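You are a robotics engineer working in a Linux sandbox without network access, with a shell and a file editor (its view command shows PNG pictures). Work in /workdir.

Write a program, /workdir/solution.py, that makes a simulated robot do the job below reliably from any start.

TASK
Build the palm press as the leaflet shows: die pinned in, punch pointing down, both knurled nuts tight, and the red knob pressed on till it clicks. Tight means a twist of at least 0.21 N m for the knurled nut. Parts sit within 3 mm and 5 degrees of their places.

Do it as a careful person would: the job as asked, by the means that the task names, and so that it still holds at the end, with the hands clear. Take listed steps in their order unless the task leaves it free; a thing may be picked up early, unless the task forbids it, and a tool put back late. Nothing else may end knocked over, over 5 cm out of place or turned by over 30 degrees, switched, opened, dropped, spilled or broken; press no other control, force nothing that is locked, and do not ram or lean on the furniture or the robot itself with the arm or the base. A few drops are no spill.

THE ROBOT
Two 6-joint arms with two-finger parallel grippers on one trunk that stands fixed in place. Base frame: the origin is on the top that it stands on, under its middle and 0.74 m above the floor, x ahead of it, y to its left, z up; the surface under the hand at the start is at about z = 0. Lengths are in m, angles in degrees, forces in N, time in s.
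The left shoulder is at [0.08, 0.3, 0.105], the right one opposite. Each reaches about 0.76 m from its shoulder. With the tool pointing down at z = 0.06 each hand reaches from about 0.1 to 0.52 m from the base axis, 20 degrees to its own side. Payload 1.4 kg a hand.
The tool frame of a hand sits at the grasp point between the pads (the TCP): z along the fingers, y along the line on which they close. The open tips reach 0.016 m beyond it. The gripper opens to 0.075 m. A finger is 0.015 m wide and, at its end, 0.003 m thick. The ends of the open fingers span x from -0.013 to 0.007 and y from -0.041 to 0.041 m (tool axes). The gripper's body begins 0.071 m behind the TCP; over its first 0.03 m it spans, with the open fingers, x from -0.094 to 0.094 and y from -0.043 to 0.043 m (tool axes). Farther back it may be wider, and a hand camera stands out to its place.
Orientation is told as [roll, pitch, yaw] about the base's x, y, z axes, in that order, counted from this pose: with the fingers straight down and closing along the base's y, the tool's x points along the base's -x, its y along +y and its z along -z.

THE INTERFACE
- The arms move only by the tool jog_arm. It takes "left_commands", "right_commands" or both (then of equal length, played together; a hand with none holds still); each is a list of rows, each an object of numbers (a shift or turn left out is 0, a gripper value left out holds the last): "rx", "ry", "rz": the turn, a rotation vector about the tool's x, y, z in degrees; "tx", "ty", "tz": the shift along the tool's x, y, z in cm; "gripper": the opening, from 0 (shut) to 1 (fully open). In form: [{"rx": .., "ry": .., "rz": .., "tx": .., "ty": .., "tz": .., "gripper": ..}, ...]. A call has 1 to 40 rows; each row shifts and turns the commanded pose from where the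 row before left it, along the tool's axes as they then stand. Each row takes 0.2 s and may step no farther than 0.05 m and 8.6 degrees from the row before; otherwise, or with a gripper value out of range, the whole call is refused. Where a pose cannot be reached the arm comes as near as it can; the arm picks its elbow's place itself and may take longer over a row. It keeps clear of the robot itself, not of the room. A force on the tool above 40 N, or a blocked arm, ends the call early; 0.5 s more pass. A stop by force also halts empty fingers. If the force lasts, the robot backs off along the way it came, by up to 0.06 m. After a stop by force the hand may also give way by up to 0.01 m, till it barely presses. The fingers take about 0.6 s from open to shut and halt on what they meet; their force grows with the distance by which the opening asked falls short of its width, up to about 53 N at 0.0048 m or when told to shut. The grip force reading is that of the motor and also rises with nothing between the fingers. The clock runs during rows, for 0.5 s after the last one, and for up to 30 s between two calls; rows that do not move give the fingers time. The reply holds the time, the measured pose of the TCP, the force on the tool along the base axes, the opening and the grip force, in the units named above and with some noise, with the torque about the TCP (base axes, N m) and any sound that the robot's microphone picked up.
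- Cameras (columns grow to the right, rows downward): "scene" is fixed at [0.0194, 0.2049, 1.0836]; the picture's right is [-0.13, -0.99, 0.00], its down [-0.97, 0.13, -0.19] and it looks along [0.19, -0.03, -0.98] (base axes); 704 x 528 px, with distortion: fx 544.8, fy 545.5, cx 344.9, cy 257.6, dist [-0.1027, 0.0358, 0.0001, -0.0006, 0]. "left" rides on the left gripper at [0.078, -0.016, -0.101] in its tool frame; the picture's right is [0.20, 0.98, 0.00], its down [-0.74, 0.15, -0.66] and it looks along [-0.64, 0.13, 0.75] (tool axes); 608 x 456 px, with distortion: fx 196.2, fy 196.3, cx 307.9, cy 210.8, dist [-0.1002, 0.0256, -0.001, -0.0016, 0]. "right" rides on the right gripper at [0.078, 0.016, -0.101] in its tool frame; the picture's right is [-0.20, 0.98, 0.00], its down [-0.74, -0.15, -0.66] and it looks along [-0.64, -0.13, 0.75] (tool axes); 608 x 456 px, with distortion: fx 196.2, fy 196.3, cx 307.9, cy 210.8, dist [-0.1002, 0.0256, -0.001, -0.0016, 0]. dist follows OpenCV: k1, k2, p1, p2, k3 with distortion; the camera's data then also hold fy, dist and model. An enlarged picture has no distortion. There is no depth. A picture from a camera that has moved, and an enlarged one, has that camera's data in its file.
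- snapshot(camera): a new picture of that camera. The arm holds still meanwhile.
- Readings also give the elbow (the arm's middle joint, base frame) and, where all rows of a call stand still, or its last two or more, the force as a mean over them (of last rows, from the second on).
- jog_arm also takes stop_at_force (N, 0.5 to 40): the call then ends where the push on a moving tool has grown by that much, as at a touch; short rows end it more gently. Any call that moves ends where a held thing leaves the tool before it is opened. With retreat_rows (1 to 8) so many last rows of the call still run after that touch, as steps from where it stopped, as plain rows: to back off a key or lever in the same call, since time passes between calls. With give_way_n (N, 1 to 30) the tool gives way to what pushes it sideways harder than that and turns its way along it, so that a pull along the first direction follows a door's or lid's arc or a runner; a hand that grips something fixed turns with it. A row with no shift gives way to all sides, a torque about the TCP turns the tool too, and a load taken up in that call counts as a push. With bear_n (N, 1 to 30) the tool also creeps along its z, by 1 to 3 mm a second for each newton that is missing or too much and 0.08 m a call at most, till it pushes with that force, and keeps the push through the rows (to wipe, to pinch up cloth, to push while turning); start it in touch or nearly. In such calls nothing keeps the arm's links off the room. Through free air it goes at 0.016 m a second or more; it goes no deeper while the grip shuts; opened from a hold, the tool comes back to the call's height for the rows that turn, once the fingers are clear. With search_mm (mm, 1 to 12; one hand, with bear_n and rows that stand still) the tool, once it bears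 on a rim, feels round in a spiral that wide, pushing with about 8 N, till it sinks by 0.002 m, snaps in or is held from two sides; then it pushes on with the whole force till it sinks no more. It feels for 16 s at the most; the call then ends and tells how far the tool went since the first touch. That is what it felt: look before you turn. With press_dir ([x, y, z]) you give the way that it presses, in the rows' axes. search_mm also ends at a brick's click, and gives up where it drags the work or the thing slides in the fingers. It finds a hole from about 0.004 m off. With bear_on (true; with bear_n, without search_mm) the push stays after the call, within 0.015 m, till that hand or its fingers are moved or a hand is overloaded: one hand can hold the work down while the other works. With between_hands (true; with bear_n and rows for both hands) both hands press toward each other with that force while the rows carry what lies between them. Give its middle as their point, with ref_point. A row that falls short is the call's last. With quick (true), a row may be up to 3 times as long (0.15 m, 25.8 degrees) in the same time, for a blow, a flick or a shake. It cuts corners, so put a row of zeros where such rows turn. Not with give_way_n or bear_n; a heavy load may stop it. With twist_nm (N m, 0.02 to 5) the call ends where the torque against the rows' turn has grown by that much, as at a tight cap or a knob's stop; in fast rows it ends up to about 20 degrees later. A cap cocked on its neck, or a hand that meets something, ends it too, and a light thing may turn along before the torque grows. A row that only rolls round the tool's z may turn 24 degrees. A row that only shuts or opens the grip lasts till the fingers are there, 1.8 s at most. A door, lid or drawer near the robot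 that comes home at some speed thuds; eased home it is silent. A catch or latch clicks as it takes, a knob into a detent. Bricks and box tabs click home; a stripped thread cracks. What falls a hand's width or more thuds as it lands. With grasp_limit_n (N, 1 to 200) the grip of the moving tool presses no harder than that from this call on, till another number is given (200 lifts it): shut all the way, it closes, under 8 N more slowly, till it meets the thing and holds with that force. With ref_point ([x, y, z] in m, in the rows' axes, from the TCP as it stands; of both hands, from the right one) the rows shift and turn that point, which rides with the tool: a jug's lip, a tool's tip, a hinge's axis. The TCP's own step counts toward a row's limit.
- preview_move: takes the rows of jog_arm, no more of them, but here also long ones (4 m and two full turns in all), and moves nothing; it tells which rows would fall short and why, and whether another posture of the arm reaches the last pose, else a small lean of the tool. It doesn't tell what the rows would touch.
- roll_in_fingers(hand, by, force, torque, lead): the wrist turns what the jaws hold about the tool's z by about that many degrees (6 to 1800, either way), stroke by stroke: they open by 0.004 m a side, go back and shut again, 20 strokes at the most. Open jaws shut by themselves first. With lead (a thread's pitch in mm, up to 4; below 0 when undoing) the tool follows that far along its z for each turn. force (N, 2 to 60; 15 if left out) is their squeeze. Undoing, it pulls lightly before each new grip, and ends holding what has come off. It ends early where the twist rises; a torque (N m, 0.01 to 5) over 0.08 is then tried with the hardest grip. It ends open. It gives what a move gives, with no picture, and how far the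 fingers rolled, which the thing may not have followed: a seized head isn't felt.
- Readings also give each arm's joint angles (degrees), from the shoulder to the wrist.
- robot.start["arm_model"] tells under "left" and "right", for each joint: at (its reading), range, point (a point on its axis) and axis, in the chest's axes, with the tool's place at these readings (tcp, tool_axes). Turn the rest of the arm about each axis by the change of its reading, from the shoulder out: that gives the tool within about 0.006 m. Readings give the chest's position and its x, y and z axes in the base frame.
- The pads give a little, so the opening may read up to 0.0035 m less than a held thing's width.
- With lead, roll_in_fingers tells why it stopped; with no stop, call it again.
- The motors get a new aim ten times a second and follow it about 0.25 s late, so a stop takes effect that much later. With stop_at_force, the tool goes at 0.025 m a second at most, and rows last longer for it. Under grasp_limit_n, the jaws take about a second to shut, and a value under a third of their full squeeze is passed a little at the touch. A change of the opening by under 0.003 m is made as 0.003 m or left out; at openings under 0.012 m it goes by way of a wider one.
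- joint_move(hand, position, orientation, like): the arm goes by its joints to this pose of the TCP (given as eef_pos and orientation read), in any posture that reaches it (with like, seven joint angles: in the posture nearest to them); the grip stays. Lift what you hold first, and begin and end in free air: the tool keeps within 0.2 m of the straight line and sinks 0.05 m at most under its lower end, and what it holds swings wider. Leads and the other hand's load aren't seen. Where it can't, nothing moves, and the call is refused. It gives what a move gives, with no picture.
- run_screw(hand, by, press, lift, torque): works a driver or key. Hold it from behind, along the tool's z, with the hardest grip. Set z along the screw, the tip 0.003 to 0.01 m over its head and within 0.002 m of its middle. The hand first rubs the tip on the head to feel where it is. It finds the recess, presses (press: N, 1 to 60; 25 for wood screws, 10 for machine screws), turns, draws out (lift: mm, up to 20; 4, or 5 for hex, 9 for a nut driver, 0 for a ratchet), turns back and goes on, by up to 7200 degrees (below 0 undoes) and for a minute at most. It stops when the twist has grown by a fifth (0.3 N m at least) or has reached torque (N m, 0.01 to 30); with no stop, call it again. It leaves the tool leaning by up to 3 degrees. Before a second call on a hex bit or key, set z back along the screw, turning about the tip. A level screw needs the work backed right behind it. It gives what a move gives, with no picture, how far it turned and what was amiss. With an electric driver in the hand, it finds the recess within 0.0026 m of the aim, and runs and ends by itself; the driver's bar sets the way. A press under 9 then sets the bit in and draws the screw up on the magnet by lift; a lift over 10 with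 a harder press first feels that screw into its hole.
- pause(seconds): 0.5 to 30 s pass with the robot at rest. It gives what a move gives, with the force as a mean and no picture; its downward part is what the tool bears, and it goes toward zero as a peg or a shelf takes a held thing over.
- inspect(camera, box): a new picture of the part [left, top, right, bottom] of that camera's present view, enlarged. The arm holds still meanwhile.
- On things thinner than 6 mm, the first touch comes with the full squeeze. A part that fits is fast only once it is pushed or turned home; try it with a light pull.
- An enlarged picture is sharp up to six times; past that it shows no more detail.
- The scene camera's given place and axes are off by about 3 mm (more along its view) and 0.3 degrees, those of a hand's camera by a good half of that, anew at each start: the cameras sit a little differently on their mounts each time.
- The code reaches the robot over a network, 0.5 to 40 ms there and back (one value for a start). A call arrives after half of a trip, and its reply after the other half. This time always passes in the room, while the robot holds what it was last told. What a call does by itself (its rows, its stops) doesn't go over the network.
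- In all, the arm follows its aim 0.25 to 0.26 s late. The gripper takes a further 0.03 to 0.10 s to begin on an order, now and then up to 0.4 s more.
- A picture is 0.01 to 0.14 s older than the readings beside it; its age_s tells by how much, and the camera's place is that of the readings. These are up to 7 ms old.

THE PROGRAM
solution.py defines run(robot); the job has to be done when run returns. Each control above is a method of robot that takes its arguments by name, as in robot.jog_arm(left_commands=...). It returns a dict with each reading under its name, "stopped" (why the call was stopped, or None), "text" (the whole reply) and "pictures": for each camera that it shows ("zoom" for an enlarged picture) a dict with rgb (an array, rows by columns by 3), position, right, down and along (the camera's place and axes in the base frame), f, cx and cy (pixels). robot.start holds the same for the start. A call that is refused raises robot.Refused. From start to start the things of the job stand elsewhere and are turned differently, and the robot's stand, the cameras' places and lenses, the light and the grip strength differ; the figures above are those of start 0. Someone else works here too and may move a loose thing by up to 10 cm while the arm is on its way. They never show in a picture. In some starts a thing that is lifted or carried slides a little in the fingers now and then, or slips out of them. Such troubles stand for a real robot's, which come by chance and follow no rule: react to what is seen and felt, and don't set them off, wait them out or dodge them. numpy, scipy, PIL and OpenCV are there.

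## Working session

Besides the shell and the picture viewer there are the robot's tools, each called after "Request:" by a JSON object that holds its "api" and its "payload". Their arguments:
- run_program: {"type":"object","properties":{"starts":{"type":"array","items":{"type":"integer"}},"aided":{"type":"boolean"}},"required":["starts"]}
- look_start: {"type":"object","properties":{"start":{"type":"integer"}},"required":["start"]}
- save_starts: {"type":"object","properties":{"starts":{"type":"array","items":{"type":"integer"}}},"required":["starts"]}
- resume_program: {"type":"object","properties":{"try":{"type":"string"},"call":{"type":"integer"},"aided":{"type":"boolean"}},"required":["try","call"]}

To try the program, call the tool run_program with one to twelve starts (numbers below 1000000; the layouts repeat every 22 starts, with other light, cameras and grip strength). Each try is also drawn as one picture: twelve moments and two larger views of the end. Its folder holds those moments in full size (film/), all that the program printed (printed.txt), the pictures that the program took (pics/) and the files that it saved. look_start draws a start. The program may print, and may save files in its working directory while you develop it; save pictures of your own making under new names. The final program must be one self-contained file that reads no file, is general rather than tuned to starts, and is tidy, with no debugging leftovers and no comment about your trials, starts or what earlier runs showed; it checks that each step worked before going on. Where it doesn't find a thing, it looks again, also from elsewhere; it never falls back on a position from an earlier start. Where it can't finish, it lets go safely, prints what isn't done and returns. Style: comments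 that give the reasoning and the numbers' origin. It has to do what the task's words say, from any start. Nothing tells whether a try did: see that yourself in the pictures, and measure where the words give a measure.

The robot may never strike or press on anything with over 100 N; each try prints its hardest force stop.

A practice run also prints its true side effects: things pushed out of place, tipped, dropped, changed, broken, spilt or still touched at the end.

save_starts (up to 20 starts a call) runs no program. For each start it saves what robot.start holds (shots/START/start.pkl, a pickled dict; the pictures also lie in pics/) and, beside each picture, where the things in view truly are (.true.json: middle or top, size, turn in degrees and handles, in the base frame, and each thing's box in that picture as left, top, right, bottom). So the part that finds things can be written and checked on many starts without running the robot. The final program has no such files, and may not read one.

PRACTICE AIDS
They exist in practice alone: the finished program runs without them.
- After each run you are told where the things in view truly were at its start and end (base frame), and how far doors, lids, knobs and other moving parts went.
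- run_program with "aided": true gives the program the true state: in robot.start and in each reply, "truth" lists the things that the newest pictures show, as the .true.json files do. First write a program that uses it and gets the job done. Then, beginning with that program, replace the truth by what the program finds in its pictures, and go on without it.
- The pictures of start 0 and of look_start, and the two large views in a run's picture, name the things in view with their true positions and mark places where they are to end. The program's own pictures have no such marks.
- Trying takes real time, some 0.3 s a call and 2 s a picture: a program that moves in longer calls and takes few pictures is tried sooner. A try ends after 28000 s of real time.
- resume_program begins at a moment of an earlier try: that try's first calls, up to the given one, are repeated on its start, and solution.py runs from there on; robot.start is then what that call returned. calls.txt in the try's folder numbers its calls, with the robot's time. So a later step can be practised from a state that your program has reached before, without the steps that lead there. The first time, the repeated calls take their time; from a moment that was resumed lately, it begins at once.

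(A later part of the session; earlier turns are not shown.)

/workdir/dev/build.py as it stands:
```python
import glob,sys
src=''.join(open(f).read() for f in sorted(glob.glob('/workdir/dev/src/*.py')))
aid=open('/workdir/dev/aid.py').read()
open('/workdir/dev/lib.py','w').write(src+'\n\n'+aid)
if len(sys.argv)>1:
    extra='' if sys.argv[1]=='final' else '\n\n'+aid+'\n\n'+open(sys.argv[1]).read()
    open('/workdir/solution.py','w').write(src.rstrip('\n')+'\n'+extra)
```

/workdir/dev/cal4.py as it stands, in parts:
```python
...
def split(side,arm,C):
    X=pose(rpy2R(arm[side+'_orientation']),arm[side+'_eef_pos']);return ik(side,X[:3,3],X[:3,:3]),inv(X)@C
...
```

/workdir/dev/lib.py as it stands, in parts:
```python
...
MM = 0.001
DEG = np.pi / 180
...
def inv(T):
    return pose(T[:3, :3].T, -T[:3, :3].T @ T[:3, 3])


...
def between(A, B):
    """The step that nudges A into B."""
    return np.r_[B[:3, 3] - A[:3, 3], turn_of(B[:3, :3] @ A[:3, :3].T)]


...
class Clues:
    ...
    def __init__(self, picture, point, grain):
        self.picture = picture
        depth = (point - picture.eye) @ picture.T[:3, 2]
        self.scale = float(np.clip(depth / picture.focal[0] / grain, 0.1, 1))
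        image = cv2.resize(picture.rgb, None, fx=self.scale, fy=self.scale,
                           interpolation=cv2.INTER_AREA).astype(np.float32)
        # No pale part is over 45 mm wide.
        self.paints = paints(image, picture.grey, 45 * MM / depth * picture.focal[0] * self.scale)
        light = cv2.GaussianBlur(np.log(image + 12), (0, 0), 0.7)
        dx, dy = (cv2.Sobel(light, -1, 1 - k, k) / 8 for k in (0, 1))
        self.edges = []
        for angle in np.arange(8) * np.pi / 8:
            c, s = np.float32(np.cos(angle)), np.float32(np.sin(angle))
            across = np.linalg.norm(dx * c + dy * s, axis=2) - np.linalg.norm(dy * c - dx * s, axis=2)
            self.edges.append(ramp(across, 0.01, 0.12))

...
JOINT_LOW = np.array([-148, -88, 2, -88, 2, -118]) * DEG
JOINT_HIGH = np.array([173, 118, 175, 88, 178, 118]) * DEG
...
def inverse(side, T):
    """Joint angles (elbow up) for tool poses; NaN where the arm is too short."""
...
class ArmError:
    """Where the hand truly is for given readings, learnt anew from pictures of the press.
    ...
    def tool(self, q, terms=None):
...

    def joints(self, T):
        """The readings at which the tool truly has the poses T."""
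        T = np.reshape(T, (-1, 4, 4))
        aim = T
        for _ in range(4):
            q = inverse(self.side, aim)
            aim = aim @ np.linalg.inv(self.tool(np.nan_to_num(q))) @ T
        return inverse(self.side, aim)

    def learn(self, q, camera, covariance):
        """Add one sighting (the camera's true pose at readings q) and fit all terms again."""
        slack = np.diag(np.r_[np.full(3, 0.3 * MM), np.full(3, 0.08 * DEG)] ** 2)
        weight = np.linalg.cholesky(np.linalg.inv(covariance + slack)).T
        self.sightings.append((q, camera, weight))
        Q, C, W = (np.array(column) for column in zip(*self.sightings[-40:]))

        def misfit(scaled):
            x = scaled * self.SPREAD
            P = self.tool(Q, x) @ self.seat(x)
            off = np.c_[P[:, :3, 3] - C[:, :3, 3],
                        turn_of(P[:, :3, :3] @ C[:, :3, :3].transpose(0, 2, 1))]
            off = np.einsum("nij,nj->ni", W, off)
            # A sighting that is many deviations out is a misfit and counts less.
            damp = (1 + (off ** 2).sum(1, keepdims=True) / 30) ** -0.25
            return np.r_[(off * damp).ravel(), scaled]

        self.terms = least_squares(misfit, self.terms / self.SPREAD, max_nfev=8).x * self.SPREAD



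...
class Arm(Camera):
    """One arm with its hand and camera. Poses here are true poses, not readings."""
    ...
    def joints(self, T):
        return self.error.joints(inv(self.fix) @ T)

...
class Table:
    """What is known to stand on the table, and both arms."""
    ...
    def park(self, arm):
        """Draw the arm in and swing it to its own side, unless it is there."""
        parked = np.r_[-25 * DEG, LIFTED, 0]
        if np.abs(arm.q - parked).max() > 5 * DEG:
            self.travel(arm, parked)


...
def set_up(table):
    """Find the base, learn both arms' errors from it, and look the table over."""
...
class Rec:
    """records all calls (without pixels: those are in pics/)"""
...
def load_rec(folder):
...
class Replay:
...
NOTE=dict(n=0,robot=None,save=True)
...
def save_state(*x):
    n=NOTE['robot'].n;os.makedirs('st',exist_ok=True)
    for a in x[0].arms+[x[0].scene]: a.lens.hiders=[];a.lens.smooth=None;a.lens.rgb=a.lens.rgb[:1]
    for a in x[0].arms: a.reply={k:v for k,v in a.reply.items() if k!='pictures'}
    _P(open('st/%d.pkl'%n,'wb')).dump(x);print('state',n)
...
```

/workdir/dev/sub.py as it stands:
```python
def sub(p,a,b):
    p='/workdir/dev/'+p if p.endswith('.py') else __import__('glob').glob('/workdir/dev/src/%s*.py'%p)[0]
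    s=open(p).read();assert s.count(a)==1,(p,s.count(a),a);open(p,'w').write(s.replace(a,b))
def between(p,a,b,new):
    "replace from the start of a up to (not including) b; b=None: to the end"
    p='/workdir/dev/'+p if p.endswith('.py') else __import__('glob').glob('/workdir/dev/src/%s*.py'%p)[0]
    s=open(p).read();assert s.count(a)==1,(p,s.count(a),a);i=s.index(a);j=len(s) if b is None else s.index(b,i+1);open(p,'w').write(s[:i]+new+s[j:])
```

```bash
cd /workdir/dev; cat t_common.py t_seq.py t_x.py stops.py cmp.py; ls /workdir/runs
```

```text
def seats(tb):
    P=POSTS;S=[Seat(tb,DIE,12,0,24,[5.5],[(-18,0,0),(18,0,0)],hover=85),Seat(tb,PIN,PIN_X,0,12.6,[17,11.4],hover=75)]
    S+=[Seat(tb,COLLAR,*p,24,[124,103],slides=True) for p in P]+[Seat(tb,SPRING,*p,44,[104,83],slides=True) for p in P]
    S+=[Seat(tb,RAM,12,0,68,[64,43],[(0,58,16),(0,-58,16)])]
    S+=[Seat(tb,SPACER,*p,98,[50,29],slides=True) for p in P]+[Seat(tb,CROSSHEAD,12,0,128,[20],[(0,58,0),(0,-58,0)])]
    return S
def setup(robot):
    tb=Table(robot);tb.things=true_things(robot.start);tb.base=next(t for t in tb.things if t.kind is BASE);tb.base.T[2,3]=0
    tb.things+=[Thing(LEAFLET,shift(.53,.16)@LEAFLET.rests[0]),Thing(BLOCK,shift(.24,-.104)@spin(-77*DEG)),Thing(SPOOL,shift(.6,.42))]
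    for a in tb.arms: tb.travel(a,np.r_[-25*DEG,LIFTED,0])
    for a in tb.arms:
        calibrate(tb,a)
        x=a.error.terms;print('joints',x[:6]/DEG,'sag',x[6:10]/DEG,'foot',x[10:13]/MM,x[13:15]/DEG,'seat',mm(x[15:]))
        tb.travel(a,np.r_[-25*DEG,LIFTED,0])
    return tb
def choose(tb,seat):
    t0=time.time();cache={}
    loose=[t for t in tb.things if t.kind is seat.kind and not t.built]
    plan,thing=max(((plan_direct(tb,t,t.T,seat,cache),t) for t in loose),key=lambda p:p[0].merit);relay=False
    if plan.merit<.12:
        p2,t2=max(((plan_relay(tb,t,seat,cache),t) for t in loose),key=lambda p:p[0].merit)
        if p2.merit*.3>plan.merit: plan,thing,relay=p2,t2,True
    if plan.merit==0: print('NO PLAN',seat.kind.name,thing.middle);return None,thing,False
    print('=====','relay' if relay else 'seat',seat.kind.name,plan.arm.side,'merit %.2f tilt %.0f pick heading %.0f seat heading %.0f release %.0f plan %.1fs'%(plan.merit,plan.grip.tilt/DEG,heading_of(thing.T@plan.grip.T)/DEG,heading_of(plan.goal@plan.grip.T)/DEG,plan.release*1000,time.time()-t0),thing.middle,plan.goal[:2,3])
    return plan,thing,relay
def show(arm,T,what):
    r=arm.reply;extra=[l for l in r['text'].split('\n') if not l.startswith(('left_','right_','chest','t:','left j','right j'))]
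    note(what,off=between(T,arm.pose),lead=list(np.round((arm.lead-arm.bias)/DEG,1).tolist()),f=r[arm.side+'_contact_force'],tq=str(r[arm.side+'_torque'][2]),gap=arm.opening,x=extra)
def resume(robot,run,n):
    robot=NOTE['robot']=Rec(robot);x=load_state(run,n)
    for a in x[0].arms:
        q=a.q;a.take_readings(robot.start);print('drift',(a.q-q)/DEG)
        if norm(a.q-q)>3*DEG: raise SystemExit('diverged')
    return x
def seats(tb):
    P=POSTS;S=[Seat(tb,DIE,12,0,24,[5.5],[(-18,0,0),(18,0,0)],hover=85),Seat(tb,PIN,PIN_X,0,12.6,[17,11.4],hover=75)]
    S+=[Seat(tb,COLLAR,*p,24,[124,103],slides=True) for p in P]+[Seat(tb,SPRING,*p,44,[104,83],slides=True) for p in P]
    S+=[Seat(tb,RAM,12,0,68,[64,43],[(0,58,16),(0,-58,16)])]
    S+=[Seat(tb,SPACER,*p,98,[50,29],slides=True) for p in P]+[Seat(tb,CROSSHEAD,12,0,127,[21],[(0,58,0),(0,-58,0)])]
    return S
def setup(robot):
    tb=Table(robot);tb.things=true_things(robot.start);tb.base=next(t for t in tb.things if t.kind is BASE);tb.base.T[2,3]=0
    tb.things+=[Thing(LEAFLET,shift(.53,.16)@LEAFLET.rests[0]),Thing(BLOCK,shift(.24,-.104)@spin(-77*DEG)),Thing(SPOOL,shift(.6,.42))]
    for a in tb.arms: tb.travel(a,np.r_[-25*DEG,LIFTED,0])
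    for a in tb.arms:
        calibrate(tb,a)
        x=a.error.terms;print('joints',x[:6]/DEG,'sag',x[6:10]/DEG,'foot',x[10:13]/MM,x[13:15]/DEG,'seat',mm(x[15:]))
        tb.travel(a,np.r_[-25*DEG,LIFTED,0])
    return tb
def choose(tb,seat):
    t0=time.time();cache={}
    loose=[t for t in tb.things if t.kind is seat.kind and not t.built]
    plan,thing=max(((plan_direct(tb,t,t.T,seat,cache),t) for t in loose),key=lambda p:p[0].merit);relay=False
    if plan.merit<.12:
        p2,t2=max(((plan_relay(tb,t,seat,cache),t) for t in loose),key=lambda p:p[0].merit)
        if p2.merit*.3>plan.merit: plan,thing,relay=p2,t2,True
    if plan.merit==0: print('NO PLAN',seat.kind.name,thing.middle);return None,thing,False
    print('=====','relay' if relay else 'seat',seat.kind.name,plan.arm.side,'merit %.2f tilt %.0f pick heading %.0f seat heading %.0f release %.0f plan %.1fs'%(plan.merit,plan.grip.tilt/DEG,heading_of(thing.T@plan.grip.T)/DEG,heading_of(plan.goal@plan.grip.T)/DEG,plan.release*1000,time.time()-t0),thing.middle,plan.goal[:2,3])
    return plan,thing,relay
def run(robot):
    robot=NOTE['robot']=Rec(robot);tb=setup(robot)
    for i,seat in enumerate(seats(tb)):
      save_state(tb,i)
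      for k in range(3):
        plan,thing,relay=choose(tb,seat)
        if plan is None: break
        arm=plan.arm
        for o in tb.arms:
            if o is not arm and o.q[0]>-20*DEG: tb.travel(o,np.r_[-25*DEG,LIFTED,0])
        pick(tb,arm,thing,plan.grip)
        if relay: set_down(tb,arm,plan.goal);continue
        seat_part(tb,arm,seat,plan.goal,plan.release);let_go(tb,arm,plan.goal,seat.hover-plan.release+5*MM)
        p=arm.look(thing.corners,10);note('after',p,thing.kind,thing.T);break
    save_state(tb,99)
def run(robot):
    robot=NOTE['robot']=Rec(robot);NOTE['keep']=True;tb=Table(robot);t0=time.process_time()
    out=sys.stdout;sys.stdout=open('log.txt','w')
    try: set_up(tb)
    except Trouble as e: print('TROUBLE',e,file=out)
    for a in tb.arms: tb.park(a)
    save_state(tb);sys.stdout.flush();sys.stdout=out;print('cpu',round(time.process_time()-t0))
import sys;sys.path.insert(0,'/workdir/dev')
from lib import *
for d in sys.argv[1:]:
    r=load_rec('/workdir/runs/'+d)
    for i,e in enumerate(r):
        if e[3].get('stopped') and 'torque grew' not in e[3]['stopped']:
            x=e[3];side='left' if 'left' in x['stopped'] else 'right';print(d,e[0],x['t'],x['stopped'][:90],x[side+'_eef_pos'],x[side+'_joint angles'],x[side+'_contact_force'])
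            b=next(b[3] for b in r[i-1::-1] if 't' in b[3]);print('   from',b[side+'_eef_pos'],b[side+'_joint angles'],len(e[2].get(side+'_commands',[])))
import sys,glob;sys.path.insert(0,'/workdir/dev')
from lib import *
class N: n=0
NOTE['robot']=N()
for d in sorted(sum((glob.glob('/workdir/runs/%s'%a) for a in sys.argv[1:]),[])):
    fs=sorted(glob.glob(d+'/st/*.pkl'),key=lambda f:int(f.split('/')[-1][:-4]))
    if not fs: print(d,'no state');continue
    k=int(d.split('start')[-1]);tb=load_state(d.split('/')[-1],int(fs[0].split('/')[-1][:-4]))[0]
    print('==',d[-12:],'layout',k%22,'calls',fs[0].split('/')[-1][:-4]);compare(tb.things,layout(k))
003_start0
004_start0
005_start0
006_start0
007_start0
008_start0
009_start0
010_start0
011_start0
012_start0
013_start0
014_start0
015_start0
016_start15
016_start2
016_start6
017_start0
018_start0
019_start0
020_start0
021_start0
022_start0
023_start0
024_start0
025_start0
026_start30
026_start32
026_start35
```

```bash
cd /workdir/dev; python3 - <<'E'
from lib import *
for d in ('026_start30','026_start32','026_start35','016_start15'):
    r=load_rec('/workdir/runs/'+d);print(d,len(r))
    for e in r:
        if e[1]=='jog_arm':
            side='left' if 'left_commands' in e[2] else 'right';x=e[3]
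            if d=='016_start15' and e[0]>40: break
            extra=[l for l in x['text'].split('\n') if not l.startswith(('left_','right_','chest','t:','left j','right j'))]
            print(e[0],side,len(e[2][side+'_commands']),x['t'],x[side+'_eef_pos'],x[side+'_joint angles'],x['stopped'],str(extra)[:200])
E
cat /workdir/runs/026_start32/log.txt | cut -c1-200
```

```text
026_start30 117
1 left 15 3.6 [0.2935, 0.4099, 0.304] [-24.8, -12.2, 0.0, 75.6, 81.7, 90.7, 0.5] None []
2 right 14 6.9 [0.2932, -0.4085, 0.3049] [-24.9, -12.2, 0.0, 75.3, 82.0, 90.2, 0.2] None []
5 left 19 12.3 [0.251, 0.0813, 0.2329] [48.6, -5.2, 0.0, 85.4, 74.4, 89.2, -1.1] None []
7 left 11 15.3 [0.2967, 0.0732, 0.2364] [37.9, 3.1, 0.0, 76.8, 79.6, 66.3, -56.0] None []
9 left 11 18.4 [0.2929, 0.0306, 0.2181] [49.5, 8.9, 0.0, 73.8, 82.9, 76.0, -88.2] None []
11 left 14 22.2 [0.2577, 0.1263, 0.2169] [31.2, -24.5, 0.0, 109.1, 59.0, 65.8, -33.8] None []
13 left 12 25.3 [0.1794, 0.1, 0.2086] [62.8, -10.8, 0.0, 94.3, 81.3, 102.0, 27.2] None []
15 left 9 27.7 [0.2509, 0.0373, 0.2284] [64.2, 6.9, 0.0, 74.9, 83.9, 122.1, 55.8] None []
17 left 11 30.6 [0.2679, 0.0167, 0.2101] [55.7, 4.9, 0.0, 80.9, 78.3, 108.9, 92.3] None []
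19 left 16 34.5 [0.3002, 0.0294, 0.2145] [50.3, 11.6, 0.0, 71.5, 74.1, 95.9, 6.4] None []
21 left 11 37.5 [0.2699, 0.1524, 0.3061] [35.2, -12.3, 0.0, 75.2, 82.1, 90.1, -0.3] None []
23 left 15 41.5 [0.2947, 0.4089, 0.3063] [-25.2, -12.1, 0.0, 75.2, 81.6, 89.7, 0.5] None []
24 right 22 46.5 [0.2557, -0.022, 0.2323] [54.7, 5.5, 0.0, 74.8, 74.3, 89.5, -0.2] None []
26 right 11 49.8 [0.2443, 0.0252, 0.2411] [66.1, 11.2, 0.0, 67.4, 77.8, 114.6, 53.7] None []
28 right 11 53.0 [0.2866, 0.0329, 0.225] [55.8, 18.0, 0.0, 61.3, 83.3, 104.8, 87.4] None []
30 right 14 56.7 [0.1992, -0.0233, 0.2254] [72.4, -16.9, 0.0, 104.0, 53.1, 114.6, 30.4] None []
32 right 11 59.6 [0.2502, -0.0946, 0.2124] [45.0, -3.8, 0.0, 87.9, 77.2, 79.6, -26.2] None []
34 right 9 62.1 [0.2947, -0.0096, 0.2346] [42.5, 14.2, 0.0, 65.3, 81.1, 58.6, -55.5] None []
36 right 40 70.9 [0.3003, -0.5792, 0.6158] [-63.1, -3.5, 0.0, 50.0, 25.8, 68.5, 41.5] None []
37 right 25 76.4 [0.0262, -0.3258, 0.8545] [-142.4, -10.4, 0.0, 39.0, -25.9, 104.7, 98.3] None []
39 right 40 82.6 [0.2526, -0.5749, 0.7216] [-54.9, -2.8, 0.0, 45.3, 8.2, 101.5, 49.3] stopped in row 29 (right hand): the force on the tool passed its limit at 40 N (the readings are from after the stop); the commanded pose is now the measured one ['stops so far: 1, the hardest at 40 N', 'stopped in row 29 (right hand): the force on the tool passed its limit at 40 N (the readings are from after the stop); the commanded pose is now the measured 
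40 right 25 88.2 [0.2893, -0.4029, 0.298] [-25.0, -11.8, 0.0, 75.8, 83.6, 88.7, -0.3] None ['stops so far: 1, the hardest at 40 N']
41 left 18 92.3 [0.2276, 0.103, 0.3066] [49.8, -11.7, 0.0, 74.5, 82.2, 90.2, -0.5] None ['stops so far: 1, the hardest at 40 N']
45 left 8 96.1 [0.25, 0.0704, 0.2313] [50.6, -3.3, 0.0, 83.9, 74.4, 90.4, 0.2] None ['stops so far: 1, the hardest at 40 N']
47 left 12 99.5 [0.2977, 0.072, 0.2368] [37.6, 3.5, 0.0, 76.3, 80.0, 65.5, -57.1] None ['stops so far: 1, the hardest at 40 N']
49 left 11 102.7 [0.2929, 0.0316, 0.2188] [49.4, 8.9, 0.0, 73.6, 83.4, 75.8, -89.5] None ['stops so far: 1, the hardest at 40 N']
51 left 14 106.5 [0.258, 0.1273, 0.2151] [30.4, -24.4, 0.0, 109.3, 59.2, 64.5, -35.2] None ['stops so far: 1, the hardest at 40 N']
53 left 12 109.6 [0.1803, 0.1022, 0.2081] [62.0, -10.9, 0.0, 94.6, 81.3, 101.1, 25.4] None ['stops so far: 1, the hardest at 40 N']
55 left 9 112.2 [0.2518, 0.0376, 0.2293] [64.0, 6.9, 0.0, 74.6, 83.8, 121.9, 54.8] None ['stops so far: 1, the hardest at 40 N']
57 left 11 115.1 [0.2669, 0.0171, 0.2099] [55.4, 4.7, 0.0, 81.2, 78.0, 108.1, 90.8] None ['stops so far: 1, the hardest at 40 N']
59 left 16 119.0 [0.3001, 0.0311, 0.2145] [50.3, 11.1, 0.0, 72.2, 73.7, 95.8, 5.1] None ['stops so far: 1, the hardest at 40 N']
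61 left 11 122.0 [0.271, 0.1514, 0.3065] [35.1, -12.3, 0.0, 75.2, 81.7, 89.8, -0.1] None ['stops so far: 1, the hardest at 40 N']
63 left 15 126.0 [0.2888, 0.4097, 0.3049] [-25.1, -12.6, 0.0, 75.6, 82.4, 90.7, -0.4] None ['stops so far: 1, the hardest at 40 N']
64 right 21 130.8 [0.2475, -0.0132, 0.2418] [55.8, 5.4, 0.0, 73.0, 74.7, 88.4, 1.6] None ['stops so far: 1, the hardest at 40 N']
66 right 11 134.1 [0.2379, 0.0343, 0.2556] [66.9, 12.2, 0.0, 62.8, 79.6, 113.1, 54.5] None ['stops so far: 1, the hardest at 40 N']
68 right 10 137.2 [0.2791, 0.0403, 0.2376] [56.8, 17.7, 0.0, 59.2, 83.8, 103.7, 87.4] None ['stops so far: 1, the hardest at 40 N']
70 right 14 141.0 [0.1978, -0.0172, 0.2378] [72.9, -16.7, 0.0, 101.9, 53.3, 114.8, 32.3] None ['stops so far: 1, the hardest at 40 N']
72 right 12 144.1 [0.2493, -0.0894, 0.2158] [45.4, -4.7, 0.0, 88.3, 75.8, 79.0, -25.9] None ['stops so far: 1, the hardest at 40 N']
74 right 9 146.6 [0.2935, -0.0108, 0.2357] [42.3, 13.3, 0.0, 66.4, 80.4, 58.3, -55.3] None ['stops so far: 1, the hardest at 40 N']
76 right 40 155.0 [0.3337, -0.5628, 0.5717] [-57.4, -3.8, 0.0, 53.1, 31.6, 66.1, 33.3] stopped in row 39 (right hand): the force on the tool passed its limit at 40 N (the readings are from after the stop); the commanded pose is now the measured one ['stops so far: 2, the hardest at 40 N', 'stopped in row 39 (right hand): the force on the tool passed its limit at 40 N (the readings are from after the stop); the commanded pose is now the measured 
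77 right 18 159.2 [0.3031, -0.4436, 0.3062] [-28.3, -10.1, 0.0, 75.1, 77.4, 93.7, -0.9] None ['stops so far: 2, the hardest at 40 N']
78 right 20 163.7 [0.2417, -0.1379, 0.2913] [41.7, -13.6, 0.0, 78.8, 83.3, 88.5, -5.4] None ['stops so far: 2, the hardest at 40 N']
82 right 17 169.4 [0.3065, -0.4349, 0.32] [-27.5, -10.3, 0.0, 72.3, 78.2, 93.0, 4.1] None ['stops so far: 2, the hardest at 40 N']
83 left 20 174.0 [0.2512, 0.0652, 0.2283] [50.6, -2.5, 0.0, 83.9, 73.7, 89.6, 0.2] None ['stops so far: 2, the hardest at 40 N']
85 left 12 177.3 [0.2982, 0.0714, 0.2355] [37.9, 3.5, 0.0, 76.6, 79.6, 66.0, -57.4] None ['stops so far: 2, the hardest at 40 N']
87 left 11 180.5 [0.2942, 0.031, 0.2187] [49.3, 9.7, 0.0, 72.6, 84.3, 75.9, -90.5] None ['stops so far: 2, the hardest at 40 N']
89 left 14 184.3 [0.2603, 0.1259, 0.2152] [30.3, -23.4, 0.0, 108.6, 59.5, 64.1, -35.7] None ['stops so far: 2, the hardest at 40 N']
91 left 11 187.2 [0.1815, 0.1018, 0.208] [61.9, -10.8, 0.0, 94.6, 81.1, 101.2, 25.0] None ['stops so far: 2, the hardest at 40 N']
93 left 9 189.7 [0.2516, 0.0391, 0.2297] [64.0, 6.3, 0.0, 75.3, 83.3, 122.0, 53.9] None ['stops so far: 2, the hardest at 40 N']
95 left 11 192.6 [0.2665, 0.0186, 0.2101] [55.2, 4.6, 0.0, 81.1, 78.1, 107.8, 89.6] None ['stops so far: 2, the hardest at 40 N']
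97 left 16 196.6 [0.3014, 0.0303, 0.2134] [50.0, 11.3, 0.0, 72.2, 73.5, 95.1, 4.2] None ['stops so far: 2, the hardest at 40 N']
99 left 11 199.5 [0.2714, 0.1498, 0.305] [35.8, -12.0, 0.0, 75.3, 81.6, 90.8, 0.4] None ['stops so far: 2, the hardest at 40 N']
101 left 15 203.4 [0.2885, 0.4063, 0.3066] [-25.0, -13.2, 0.0, 75.7, 82.3, 89.8, -0.3] None ['stops so far: 2, the hardest at 40 N']
102 right 23 208.5 [0.2891, -0.0472, 0.217] [48.0, 5.6, 0.0, 78.0, 72.1, 89.3, -4.0] None ['stops so far: 2, the hardest at 40 N']
104 right 12 211.9 [0.2776, -0.0023, 0.2263] [60.2, 9.9, 0.0, 72.5, 74.8, 115.4, 49.6] None ['stops so far: 2, the hardest at 40 N']
106 right 10 214.9 [0.3109, -0.0044, 0.2002] [50.3, 18.8, 0.0, 64.8, 84.6, 106.2, 83.8] None ['stops so far: 2, the hardest at 40 N']
108 right 15 218.8 [0.2281, -0.0438, 0.2141] [65.2, -18.2, 0.0, 107.4, 50.7, 112.4, 26.2] None ['stops so far: 2, the hardest at 40 N']
110 right 12 221.9 [0.2711, -0.115, 0.2053] [40.2, -2.5, 0.0, 88.1, 77.7, 81.1, -28.9] None ['stops so far: 2, the hardest at 40 N']
112 right 10 224.7 [0.2947, -0.0134, 0.2275] [42.8, 15.3, 0.0, 64.9, 82.9, 60.0, -57.3] None ['stops so far: 2, the hardest at 40 N']
114 right 40 233.5 [0.3099, -0.5788, 0.615] [-60.6, -3.3, 0.0, 50.4, 25.2, 71.2, 41.4] None ['stops so far: 2, the hardest at 40 N']
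115 right 25 239.0 [0.0483, -0.305, 0.8454] [-135.4, -16.8, 0.0, 47.2, -31.1, 106.4, 91.5] None ['stops so far: 2, the hardest at 40 N']
026_start32 13
1 left 15 3.6 [0.2951, 0.4092, 0.3093] [-24.7, -12.0, 0.0, 74.4, 81.8, 90.3, 0.1] None []
2 right 14 7.0 [0.293, -0.4107, 0.3043] [-25.1, -12.0, 0.0, 75.4, 81.9, 90.4, 0.0] None []
6 left 24 13.3 [0.256, -0.0187, 0.228] [58.3, 14.0, 0.0, 65.4, 75.8, 89.7, -0.1] None []
8 left 11 16.4 [0.2914, -0.0324, 0.2475] [48.6, 19.0, 0.0, 56.4, 79.5, 62.9, -49.1] None []
10 left 40 25.6 [0.2515, 0.6224, 0.6293] [-63.7, -11.6, 0.0, 71.6, 0.5, 90.6, 44.6] None []
11 left 19 29.9 [0.0053, 0.4073, 0.7764] [-118.7, -26.6, 0.0, 79.0, -37.9, 103.6, 90.5] None []
026_start35 12
1 left 15 3.6 [0.2937, 0.4086, 0.3081] [-25.0, -12.0, 0.0, 74.6, 82.1, 89.9, -0.4] None []
2 right 14 7.0 [0.2931, -0.4099, 0.3047] [-25.0, -12.2, 0.0, 75.5, 81.8, 90.3, 0.1] None []
5 left 24 13.3 [0.208, -0.0196, 0.2293] [65.2, 8.6, 0.0, 71.8, 74.8, 90.2, 0.6] None []
7 left 11 16.4 [0.2453, -0.0443, 0.2457] [56.1, 13.2, 0.0, 64.5, 75.7, 65.5, -50.7] None []
9 left 40 25.4 [0.2756, 0.5804, 0.6684] [-56.4, -11.1, 0.0, 68.0, -3.6, 92.4, 46.0] None []
10 left 18 29.6 [0.0342, 0.3849, 0.8036] [-105.6, -22.5, 0.0, 69.7, -40.4, 105.5, 88.1] None []
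016_start15 26
1 left 17 4.1 [0.2588, 0.4677, 0.3091] [-40.0, -11.9, 0.0, 74.4, 81.7, 90.2, -0.4] None []
2 right 17 8.0 [0.257, -0.4671, 0.3054] [-40.0, -12.1, 0.0, 75.3, 81.7, 90.4, 0.0] None []
3 left 20 12.6 [0.239, 0.1218, 0.2287] [44.4, -12.6, 0.0, 92.3, 75.7, 89.4, 0.8] None []
5 left 11 15.8 [0.283, 0.1171, 0.2436] [31.8, -3.6, 0.0, 81.5, 82.6, 65.0, -54.1] None []
7 left 11 18.9 [0.2811, 0.0732, 0.2259] [45.4, -2.8, 0.0, 85.2, 78.9, 74.7, -84.3] None []
9 left 14 22.8 [0.2408, 0.1702, 0.2307] [20.2, -33.8, 0.0, 111.6, 64.0, 60.6, -35.4] None []
11 left 12 25.9 [0.1613, 0.1273, 0.2155] [61.6, -20.6, 0.0, 100.0, 82.0, 100.9, 34.6] None []
13 left 9 28.5 [0.2371, 0.0706, 0.2374] [62.7, -3.8, 0.0, 84.0, 82.5, 121.0, 63.0] None []
15 left 11 31.4 [0.2603, 0.0531, 0.223] [51.8, -2.1, 0.0, 85.1, 81.3, 106.4, 97.0] None []
17 left 16 35.3 [0.2887, 0.0696, 0.2216] [46.2, -0.2, 0.0, 83.8, 69.9, 94.5, 10.1] None []
19 left 22 40.5 [0.2581, 0.4646, 0.3047] [-39.5, -12.3, 0.0, 75.6, 81.7, 90.3, 0.1] None []
20 right 28 46.6 [0.2514, 0.0276, 0.2287] [59.4, 15.2, 0.0, 63.8, 76.1, 89.4, 0.1] None []
22 right 11 49.8 [0.2447, 0.0736, 0.2439] [69.1, 22.4, 0.0, 51.9, 81.1, 115.1, 51.3] None []
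24 right 40 58.8 [0.3997, -0.5374, 0.4894] [-42.2, -9.9, 0.0, 76.7, 20.3, 65.0, -27.2] None []
25 right 24 59.6 [0.3983, -0.5238, 0.4838] [-43.1, -10.4, 0.0, 76.6, 22.5, 59.3, -26.1] stopped in row 2 (right hand): the force on the tool passed its limit at 42 N (the readings are from after the stop); the commanded pose is now the measured one ['stops so far: 1, the hardest at 42 N', 'stopped in row 2 (right hand): the force on the tool passed its limit at 42 N (the readings are from after the stop); the commanded pose is now the measured o
4 guess#1 press base n=30 best=[('press base', 1.32), ('press base', 1.32), ('press base', 1.32)] at=[284.15 -98.8   75.3 ]
5 guess#2  n=8 best=[] at=[ 416.42 -373.07   75.3 ]
7 base#3 press base ag=0.82 moved=[ 7.24 -3.07 -4.57  2.69 -1.51 -0.16]
9 base#4 press base ag=0.80 moved=[-3.94 -2.45  0.67  0.02  0.09 -0.24]
```

```bash
cd /workdir/dev; python3 - <<'E'
from sub import *
between('40','    def joints(self, T):','    def learn(','''    def joints(self, T):
        """The readings at which the tool truly has the poses T; NaN where it cannot have them."""
        T = np.reshape(T, (-1, 4, 4))
        aim, q = T, inverse(self.side, T)
        for _ in range(4):
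            reached = self.tool(np.nan_to_num(q))
            aim = np.where(np.isnan(q).any(1)[:, None, None], aim, aim @ np.linalg.inv(reached) @ T)
            q = inverse(self.side, aim)
        q[np.abs(reached - T).max((1, 2)) > 2 * MM] = np.nan
        return q

''')
sub('35','''        depth = (point - picture.eye) @ picture.T[:3, 2]
        self.scale''','''        depth = max((point - picture.eye) @ picture.T[:3, 2], 0.03)
        self.scale''')
E
cat > t_x.py <<'E'
def run(robot):
    robot=NOTE['robot']=Rec(robot);NOTE['keep']=True;tb=Table(robot);t0=time.process_time()
    out=sys.stdout;sys.stdout=open('log.txt','w')
    try:
        set_up(tb)
        for a in tb.arms: tb.park(a)
    except Exception as e: print('TROUBLE',repr(e),traceback.format_exc()[-400:],file=out)
    save_state(tb);sys.stdout.flush();sys.stdout=out;print('cpu',round(time.process_time()-t0))
E
python3 build.py t_x.py; python3 - <<'E'
import sys;sys.path.insert(0,'/workdir/dev')
from lib import *
r=Replay('/workdir/runs/026_start32');a=Arm(r,'left')
rng=np.random.default_rng(0);a.error.terms=rng.normal(0,1,21)*ArmError.SPREAD
q=rng.uniform(JOINT_LOW,JOINT_HIGH,(2000,6));q[:,0]=rng.uniform(-1.5,1.5,2000);q[:,1]=rng.uniform(-.5,1,2000);q[:,2]=rng.uniform(.3,2,2000);q[:,3]=rng.uniform(0,1.5,2000);q[:,4]=rng.uniform(.4,2.7,2000)
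T=a.error.tool(q);p=a.error.joints(T);bad=np.isnan(p).any(1);print(bad.mean(),np.nanmax(np.abs(a.error.tool(p[~bad])-T[~bad])),(np.abs(p-q).max(1)>.01).mean())
print(q[bad][:8]/DEG)
E
```

```text
0.0315 0.0013404976519031386 0.037
[[  52.51   15.12   17.2    18.47   43.28  -11.72]
 [ -23.26   51.39   20.19   80.67   95.15  -48.53]
 [  27.88  -15.79   30.32   17.78  100.12    3.97]
 [  71.05    4.53   18.71   55.77  151.64   94.53]
 [  44.46   -8.85   19.07    8.16   95.15    1.93]
 [  59.3    -4.3    17.67    0.72   54.48  -13.66]
 [  43.46  -17.08   37.85    2.38   80.9   -43.2 ]
 [  25.2    -5.37   21.11   19.58  143.86 -113.67]]
```

Request:
{"api": "run_program", "payload": {"starts": [32,30,35], "aided": true}}

```text
start 32: the program ran to its end; ended at 358 s after 158 calls; force stops 0; side effects: none; picture: runs/027_start32/film.png
truly, at the start (base frame, m): brass die middle [0.112, 0.058, 0.01], turned 57.0 degrees; red die pin middle [0.263, -0.461, 0.018], turned 6.0 degrees; ram plate middle [0.421, 0.081, 0.023], turned 107.0 degrees; green crosshead middle [0.414, -0.378, 0.006], turned 0.0 degrees; push rod middle [0.228, -0.309, 0.049], turned -107.0 degrees; brass collar middle [0.219, 0.117, 0.01], turned -21.0 degrees; yellow press spring middle [0.424, 0.304, 0.02], turned -130.0 degrees; white spacer middle [0.386, -0.193, 0.014], turned -112.0 degrees; brass collar middle [0.109, 0.194, 0.01], turned -18.0 degrees; yellow press spring middle [0.463, -0.07, 0.02], turned -140.0 degrees; white spacer middle [0.315, -0.283, 0.014], turned -126.0 degrees; red palm knob middle [0.208, -0.524, 0.015], turned 107.0 degrees; knurled nut middle [0.459, -0.157, 0.009], turned 46.0 degrees; knurled nut middle [0.399, -0.065,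 0.009], turned -140.0 degrees; wooden rest middle [0.405, 0.14, 0.012], turned -90.0 degrees; pin block middle [0.236, -0.284, 0.011], turned -107.0 degrees
truly, at the end (base frame, m): brass die middle [0.112, 0.058, 0.01], turned 57.0 degrees; red die pin middle [0.263, -0.461, 0.018], turned 6.0 degrees; ram plate middle [0.421, 0.081, 0.023], turned 107.0 degrees; green crosshead middle [0.414, -0.378, 0.006], turned 0.0 degrees; push rod middle [0.228, -0.309, 0.049], turned -107.0 degrees; yellow press spring middle [0.424, 0.304, 0.02], turned -130.0 degrees; white spacer middle [0.386, -0.193, 0.014], turned -112.0 degrees; brass collar middle [0.109, 0.194, 0.01], turned -18.0 degrees; yellow press spring middle [0.463, -0.07, 0.02], turned -140.0 degrees; white spacer middle [0.315, -0.283, 0.014], turned -126.0 degrees; red palm knob middle [0.208, -0.524, 0.015], turned 107.0 degrees; knurled nut middle [0.459, -0.157, 0.009], turned 46.0 degrees; knurled nut middle [0.399, -0.065, 0.009], turned -140.0 degrees; pin block middle [0.236, -0.284, 0.011], turned -107.0 degrees; wooden rest middle [0.405, 0.14, 0.012], turned -90.0 degrees; blue cord spool middle [0.635, 0.39, 0.045], turned -90.0 degrees
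cpu 249

start 30: the program did not end by itself; ended at 20583 s after 1029 calls; force stops 0; side effects: none; picture: runs/027_start30/film.png
truly, at the start (base frame, m): brass die middle [0.118, 0.084, 0.01], turned 159.0 degrees; red die pin middle [0.467, -0.241, 0.018], turned -170.0 degrees; ram plate middle [0.198, 0.177, 0.019], turned -11.0 degrees; green crosshead middle [0.357, -0.249, 0.006], turned 106.0 degrees; push rod middle [0.266, -0.226, 0.049], turned -64.0 degrees; brass collar middle [0.171, 0.322, 0.01], turned 106.0 degrees; yellow press spring middle [0.4, 0.157, 0.02], turned 59.0 degrees; white spacer middle [0.383, 0.028, 0.014], turned 171.0 degrees; brass collar middle [0.169, 0.005, 0.01], turned -109.0 degrees; yellow press spring middle [0.201, 0.101, 0.02], turned -169.0 degrees; white spacer middle [0.135, -0.131, 0.014], turned 101.0 degrees; red palm knob middle [0.16, -0.371, 0.015], turned 173.0 degrees; knurled nut middle [0.095, -0.025, 0.009], turned -7.0 degrees; knurled nut middle [0.269, -0.102, 0.009], turned 59.0 degrees; wooden rest middle [0.405, 0.24, 0.012], turned -90.0 degrees; pin block middle [0.255, -0.202, 0.011], turned -64.0 degrees
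truly, at the end (base frame, m): brass die middle [0.118, 0.084, 0.01], turned 159.0 degrees; red die pin middle [0.467, -0.241, 0.018], turned -170.0 degrees; ram plate middle [0.198, 0.177, 0.019], turned -11.0 degrees; green crosshead middle [0.357, -0.249, 0.006], turned 106.0 degrees; push rod middle [0.266, -0.226, 0.049], turned -64.0 degrees; brass collar middle [0.171, 0.322, 0.01], turned 106.0 degrees; yellow press spring middle [0.4, 0.157, 0.02], turned 59.0 degrees; white spacer middle [0.383, 0.028, 0.014], turned 171.0 degrees; brass collar middle [0.169, 0.005, 0.01], turned -109.0 degrees; yellow press spring middle [0.201, 0.101, 0.02], turned -169.0 degrees; white spacer middle [0.135, -0.131, 0.014], turned 101.0 degrees; red palm knob middle [0.16, -0.371, 0.015], turned 173.0 degrees; knurled nut middle [0.095, -0.025, 0.009], turned -7.0 degrees; knurled nut middle [0.269, -0.102, 0.009], turned 59.0 degrees; wooden rest middle [0.405, 0.24, 0.012], turned -90.0 degrees; press base middle [0.285, 0.03, 0.074], turned -90.0 degrees

start 35: the program did not end by itself; ended at 19276 s after 900 calls; force stops 0; side effects: none; picture: runs/027_start35/film.png
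truly, at the start (base frame, m): brass die middle [0.097, -0.103, 0.01], turned 159.0 degrees; red die pin middle [0.304, -0.298, 0.018], turned 106.0 degrees; ram plate middle [0.409, 0.12, 0.016], turned 72.0 degrees; green crosshead middle [0.365, -0.154, 0.006], turned 120.0 degrees; push rod middle [0.224, -0.251, 0.049], turned -102.0 degrees; brass collar middle [0.319, 0.265, 0.01], turned 178.0 degrees; yellow press spring middle [0.181, 0.113, 0.02], turned -69.0 degrees; white spacer middle [0.29, -0.357, 0.014], turned 141.0 degrees; yellow press spring middle [0.401, -0.02, 0.02], turned 41.0 degrees; white spacer middle [0.009, -0.448, 0.014], turned -135.0 degrees; red palm knob middle [-0.015, -0.187, 0.015], turned 156.0 degrees; knurled nut middle [0.406, -0.369, 0.009], turned 143.0 degrees; knurled nut middle [0.235, -0.439, 0.009], turned -49.0 degrees; pin block middle [0.229, -0.225, 0.011], turned -102.0 degrees; blue cord spool middle [0.585, 0.39, 0.045], turned -90.0 degrees; wooden rest middle [0.336, 0.107, 0.012], turned -104.0 degrees
truly, at the end (base frame, m): brass die middle [0.097, -0.103, 0.01], turned 159.0 degrees; red die pin middle [0.304, -0.298, 0.018], turned 106.0 degrees; ram plate middle [0.409, 0.12, 0.016], turned 72.0 degrees; green crosshead middle [0.365, -0.154, 0.006], turned 120.0 degrees; push rod middle [0.224, -0.251, 0.049], turned -102.0 degrees; brass collar middle [0.319, 0.265, 0.01], turned 178.0 degrees; yellow press spring middle [0.181, 0.113, 0.02], turned -69.0 degrees; white spacer middle [0.29, -0.357, 0.014], turned 141.0 degrees; brass collar middle [0.13, 0.249, 0.01], turned 175.0 degrees; yellow press spring middle [0.401, -0.02, 0.02], turned 41.0 degrees; white spacer middle [0.009,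 -0.448, 0.014], turned -135.0 degrees; red palm knob middle [-0.015, -0.187, 0.015], turned 156.0 degrees; knurled nut middle [0.406, -0.369, 0.009], turned 143.0 degrees; knurled nut middle [0.235, -0.439, 0.009], turned -49.0 degrees; press base middle [0.235, -0.07, 0.074], turned -90.0 degrees; wooden rest middle [0.336, 0.107, 0.012], turned -104.0 degrees
```

```bash
cd /workdir/dev; python3 cmp.py '027*'; tail -8 ../runs/027_start30/log.txt | cut -c1-220; tail -5 ../runs/027_start35/log.txt | cut -c1-220; du -sh ../runs/027*; df -h /workdir | tail -1
```

```text
/workdir/runs/027_start30 no state
== /027_start32 layout 10 calls 158
die 11/1.85, die pi 12/1.58, ram pl 10/1.03, crossh 12/1.78, collar 9/1.65, spring 10/1.62, spacer 10/1.53, collar 10/1.68, spring 11/1.69, spacer 11/1.69, knob 10/1.80, knurle 3/1.20, knurle 17/1.40, wooden 9/1.27, pin bl 12/1.92
MISS push rod [ 0.23 -0.31  0.05]; EXTRA press base [ 0.28 -0.07  0.08] 1.33; EXTRA leaflet [ 0.58 -0.07  0.13] 0.90; EXTRA die pin [ 0.26 -0.49  0.01] 1.04; EXTRA die pin [ 0.19 -0.51  0.01] 1.03; EXTRA spacer [0.69 0.37 0.01] 1.06; EXTRA spacer [0.44 0.15 0.01] 1.18; EXTRA spacer [0.69 0.5  0.01] 1.34; EXTRA push rod [ 0.42 -0.06  0.  ] 1.14; EXTRA roll [ 0.61 -0.52  0.01] 1.85; EXTRA die [ 0.68 -0.54  0.01] 1.24; EXTRA spacer [0.44 0.07 0.01] 1.87; EXTRA wooden rest [0.4  0.14 0.01] 1.32; EXTRA wooden rest [0.4  0.14 0.01] 1.30; EXTRA wooden rest [0.4  0.14 0.01] 1.47; EXTRA wooden rest [0.39 0.14 0.01] 1.39; EXTRA wooden rest [0.39 0.14 0.01] 1.49; EXTRA wooden rest [0.39 0.14 0.01] 1.50; EXTRA wooden rest [0.39 0.14 0.01] 1.43; EXTRA wooden rest [0.39 0.14 0.01] 1.40; EXTRA wooden rest [0.39 0.15 0.01] 1.38; EXTRA wooden rest [0.39 0.15 0.01] 1.39; EXTRA wooden rest [0.39 0.15 0.01] 1.55; EXTRA wooden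 rest [0.39 0.15 0.01] 1.46; EXTRA wooden rest [0.39 0.15 0.01] 1.41; EXTRA wooden rest [0.39 0.15 0.01] 1.47; EXTRA wooden rest [0.39 0.15 0.01] 1.53; EXTRA wooden rest [0.39 0.15 0.01] 1.47; EXTRA wooden rest [0.39 0.15 0.01] 1.48; EXTRA wooden rest [0.39 0.15 0.01] 1.50; EXTRA wooden rest [0.39 0.15 0.01] 1.44; EXTRA wooden rest [0.39 0.15 0.01] 1.44; EXTRA wooden rest [0.39 0.15 0.01] 1.44; EXTRA wooden rest [0.39 0.15 0.01] 1.49; EXTRA wooden rest [0.39 0.15 0.01] 1.47; EXTRA wooden rest [0.39 0.15 0.01] 1.51; EXTRA wooden rest [0.39 0.15 0.01] 1.48; EXTRA wooden rest [0.39 0.15 0.01] 1.51; EXTRA wooden rest [0.39 0.15 0.01] 1.44; EXTRA wooden rest [0.39 0.15 0.01] 1.53; EXTRA wooden rest [0.39 0.15 0.01] 1.46; EXTRA wooden rest [0.39 0.15 0.01] 1.48; EXTRA wooden rest [0.39 0.15 0.01] 1.41; EXTRA wooden rest [0.39 0.15 0.01] 1.43; EXTRA wooden rest [0.39 0.15 0.01] 1.51; EXTRA wooden rest [0.39 0.15 0.01] 1.43; EXTRA wooden rest [0.39 0.15 0.01] 1.39; EXTRA spring [0.39 0.13 0.01] 1.07; EXTRA collar [0.12 0.05 0.01] 1.18; EXTRA push rod [ 0.25 -0.34  0.  ] 1.17
/workdir/runs/027_start35 no state
1021 guess#993 wooden rest n=230 best=[('wooden rest', 1.6), ('wooden rest', 1.43), ('pin block', 0.62)] at=[409.1  233.01   9.85]
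1022 guess#994 wooden rest n=230 best=[('wooden rest', 1.59), ('wooden rest', 1.59), ('pin block', 0.62)] at=[409.1  233.01   9.85]
1023 guess#995 wooden rest n=230 best=[('wooden rest', 1.59), ('wooden rest', 1.59), ('pin block', 0.52)] at=[409.1  233.01   9.85]
1024 guess#996 wooden rest n=230 best=[('wooden rest', 1.6), ('wooden rest', 1.59), ('pin block', 0.64)] at=[409.1  233.01   9.85]
1025 guess#997 wooden rest n=230 best=[('wooden rest', 1.61), ('wooden rest', 1.6), ('pin block', 0.83)] at=[409.1  233.01   9.85]
1026 guess#998 wooden rest n=230 best=[('wooden rest', 1.63), ('wooden rest', 1.58), ('pin block', 0.75)] at=[409.1  233.01   9.85]
1027 guess#999 wooden rest n=230 best=[('wooden rest', 1.59), ('wooden rest', 1.59), ('pin block', 0.58)] at=[409.1  233.01   9.85]
1028 guess#1000 wooden rest n=230 best=[('wooden rest', 1.6), ('wooden rest', 1.46), ('pin block', 0.64)] at=[409.1  233.01   9.85]
895 guess#870 wooden rest n=236 best=[('wooden rest', 1.52), ('wooden rest', 1.51), ('die', 0.86), ('die', 0.85)] at=[315.95 110.97   9.85]
896 guess#871 wooden rest n=236 best=[('wooden rest', 1.52), ('wooden rest', 1.51), ('die', 0.87), ('die', 0.83)] at=[315.95 110.97   9.85]
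897 guess#872 wooden rest n=236 best=[('wooden rest', 1.52), ('wooden rest', 1.51), ('die', 0.87), ('die', 0.82)] at=[315.95 110.97   9.85]
898 guess#873 wooden rest n=236 best=[('wooden rest', 1.52), ('wooden rest', 1.52), ('die', 0.88), ('die', 0.82)] at=[315.95 110.97   9.85]
899 guess#874 wooden rest n=236 best=[('wooden rest', 1.52), ('wooden rest', 1.51), ('die', 0.86), ('wooden rest', 0.78)] at=[315.95 110.97   9.85]
1.3G	../runs/027_start30
149M	../runs/027_start32
1.1G	../runs/027_start35
/dev/vda        252G  4.6G   77G   6% /
```

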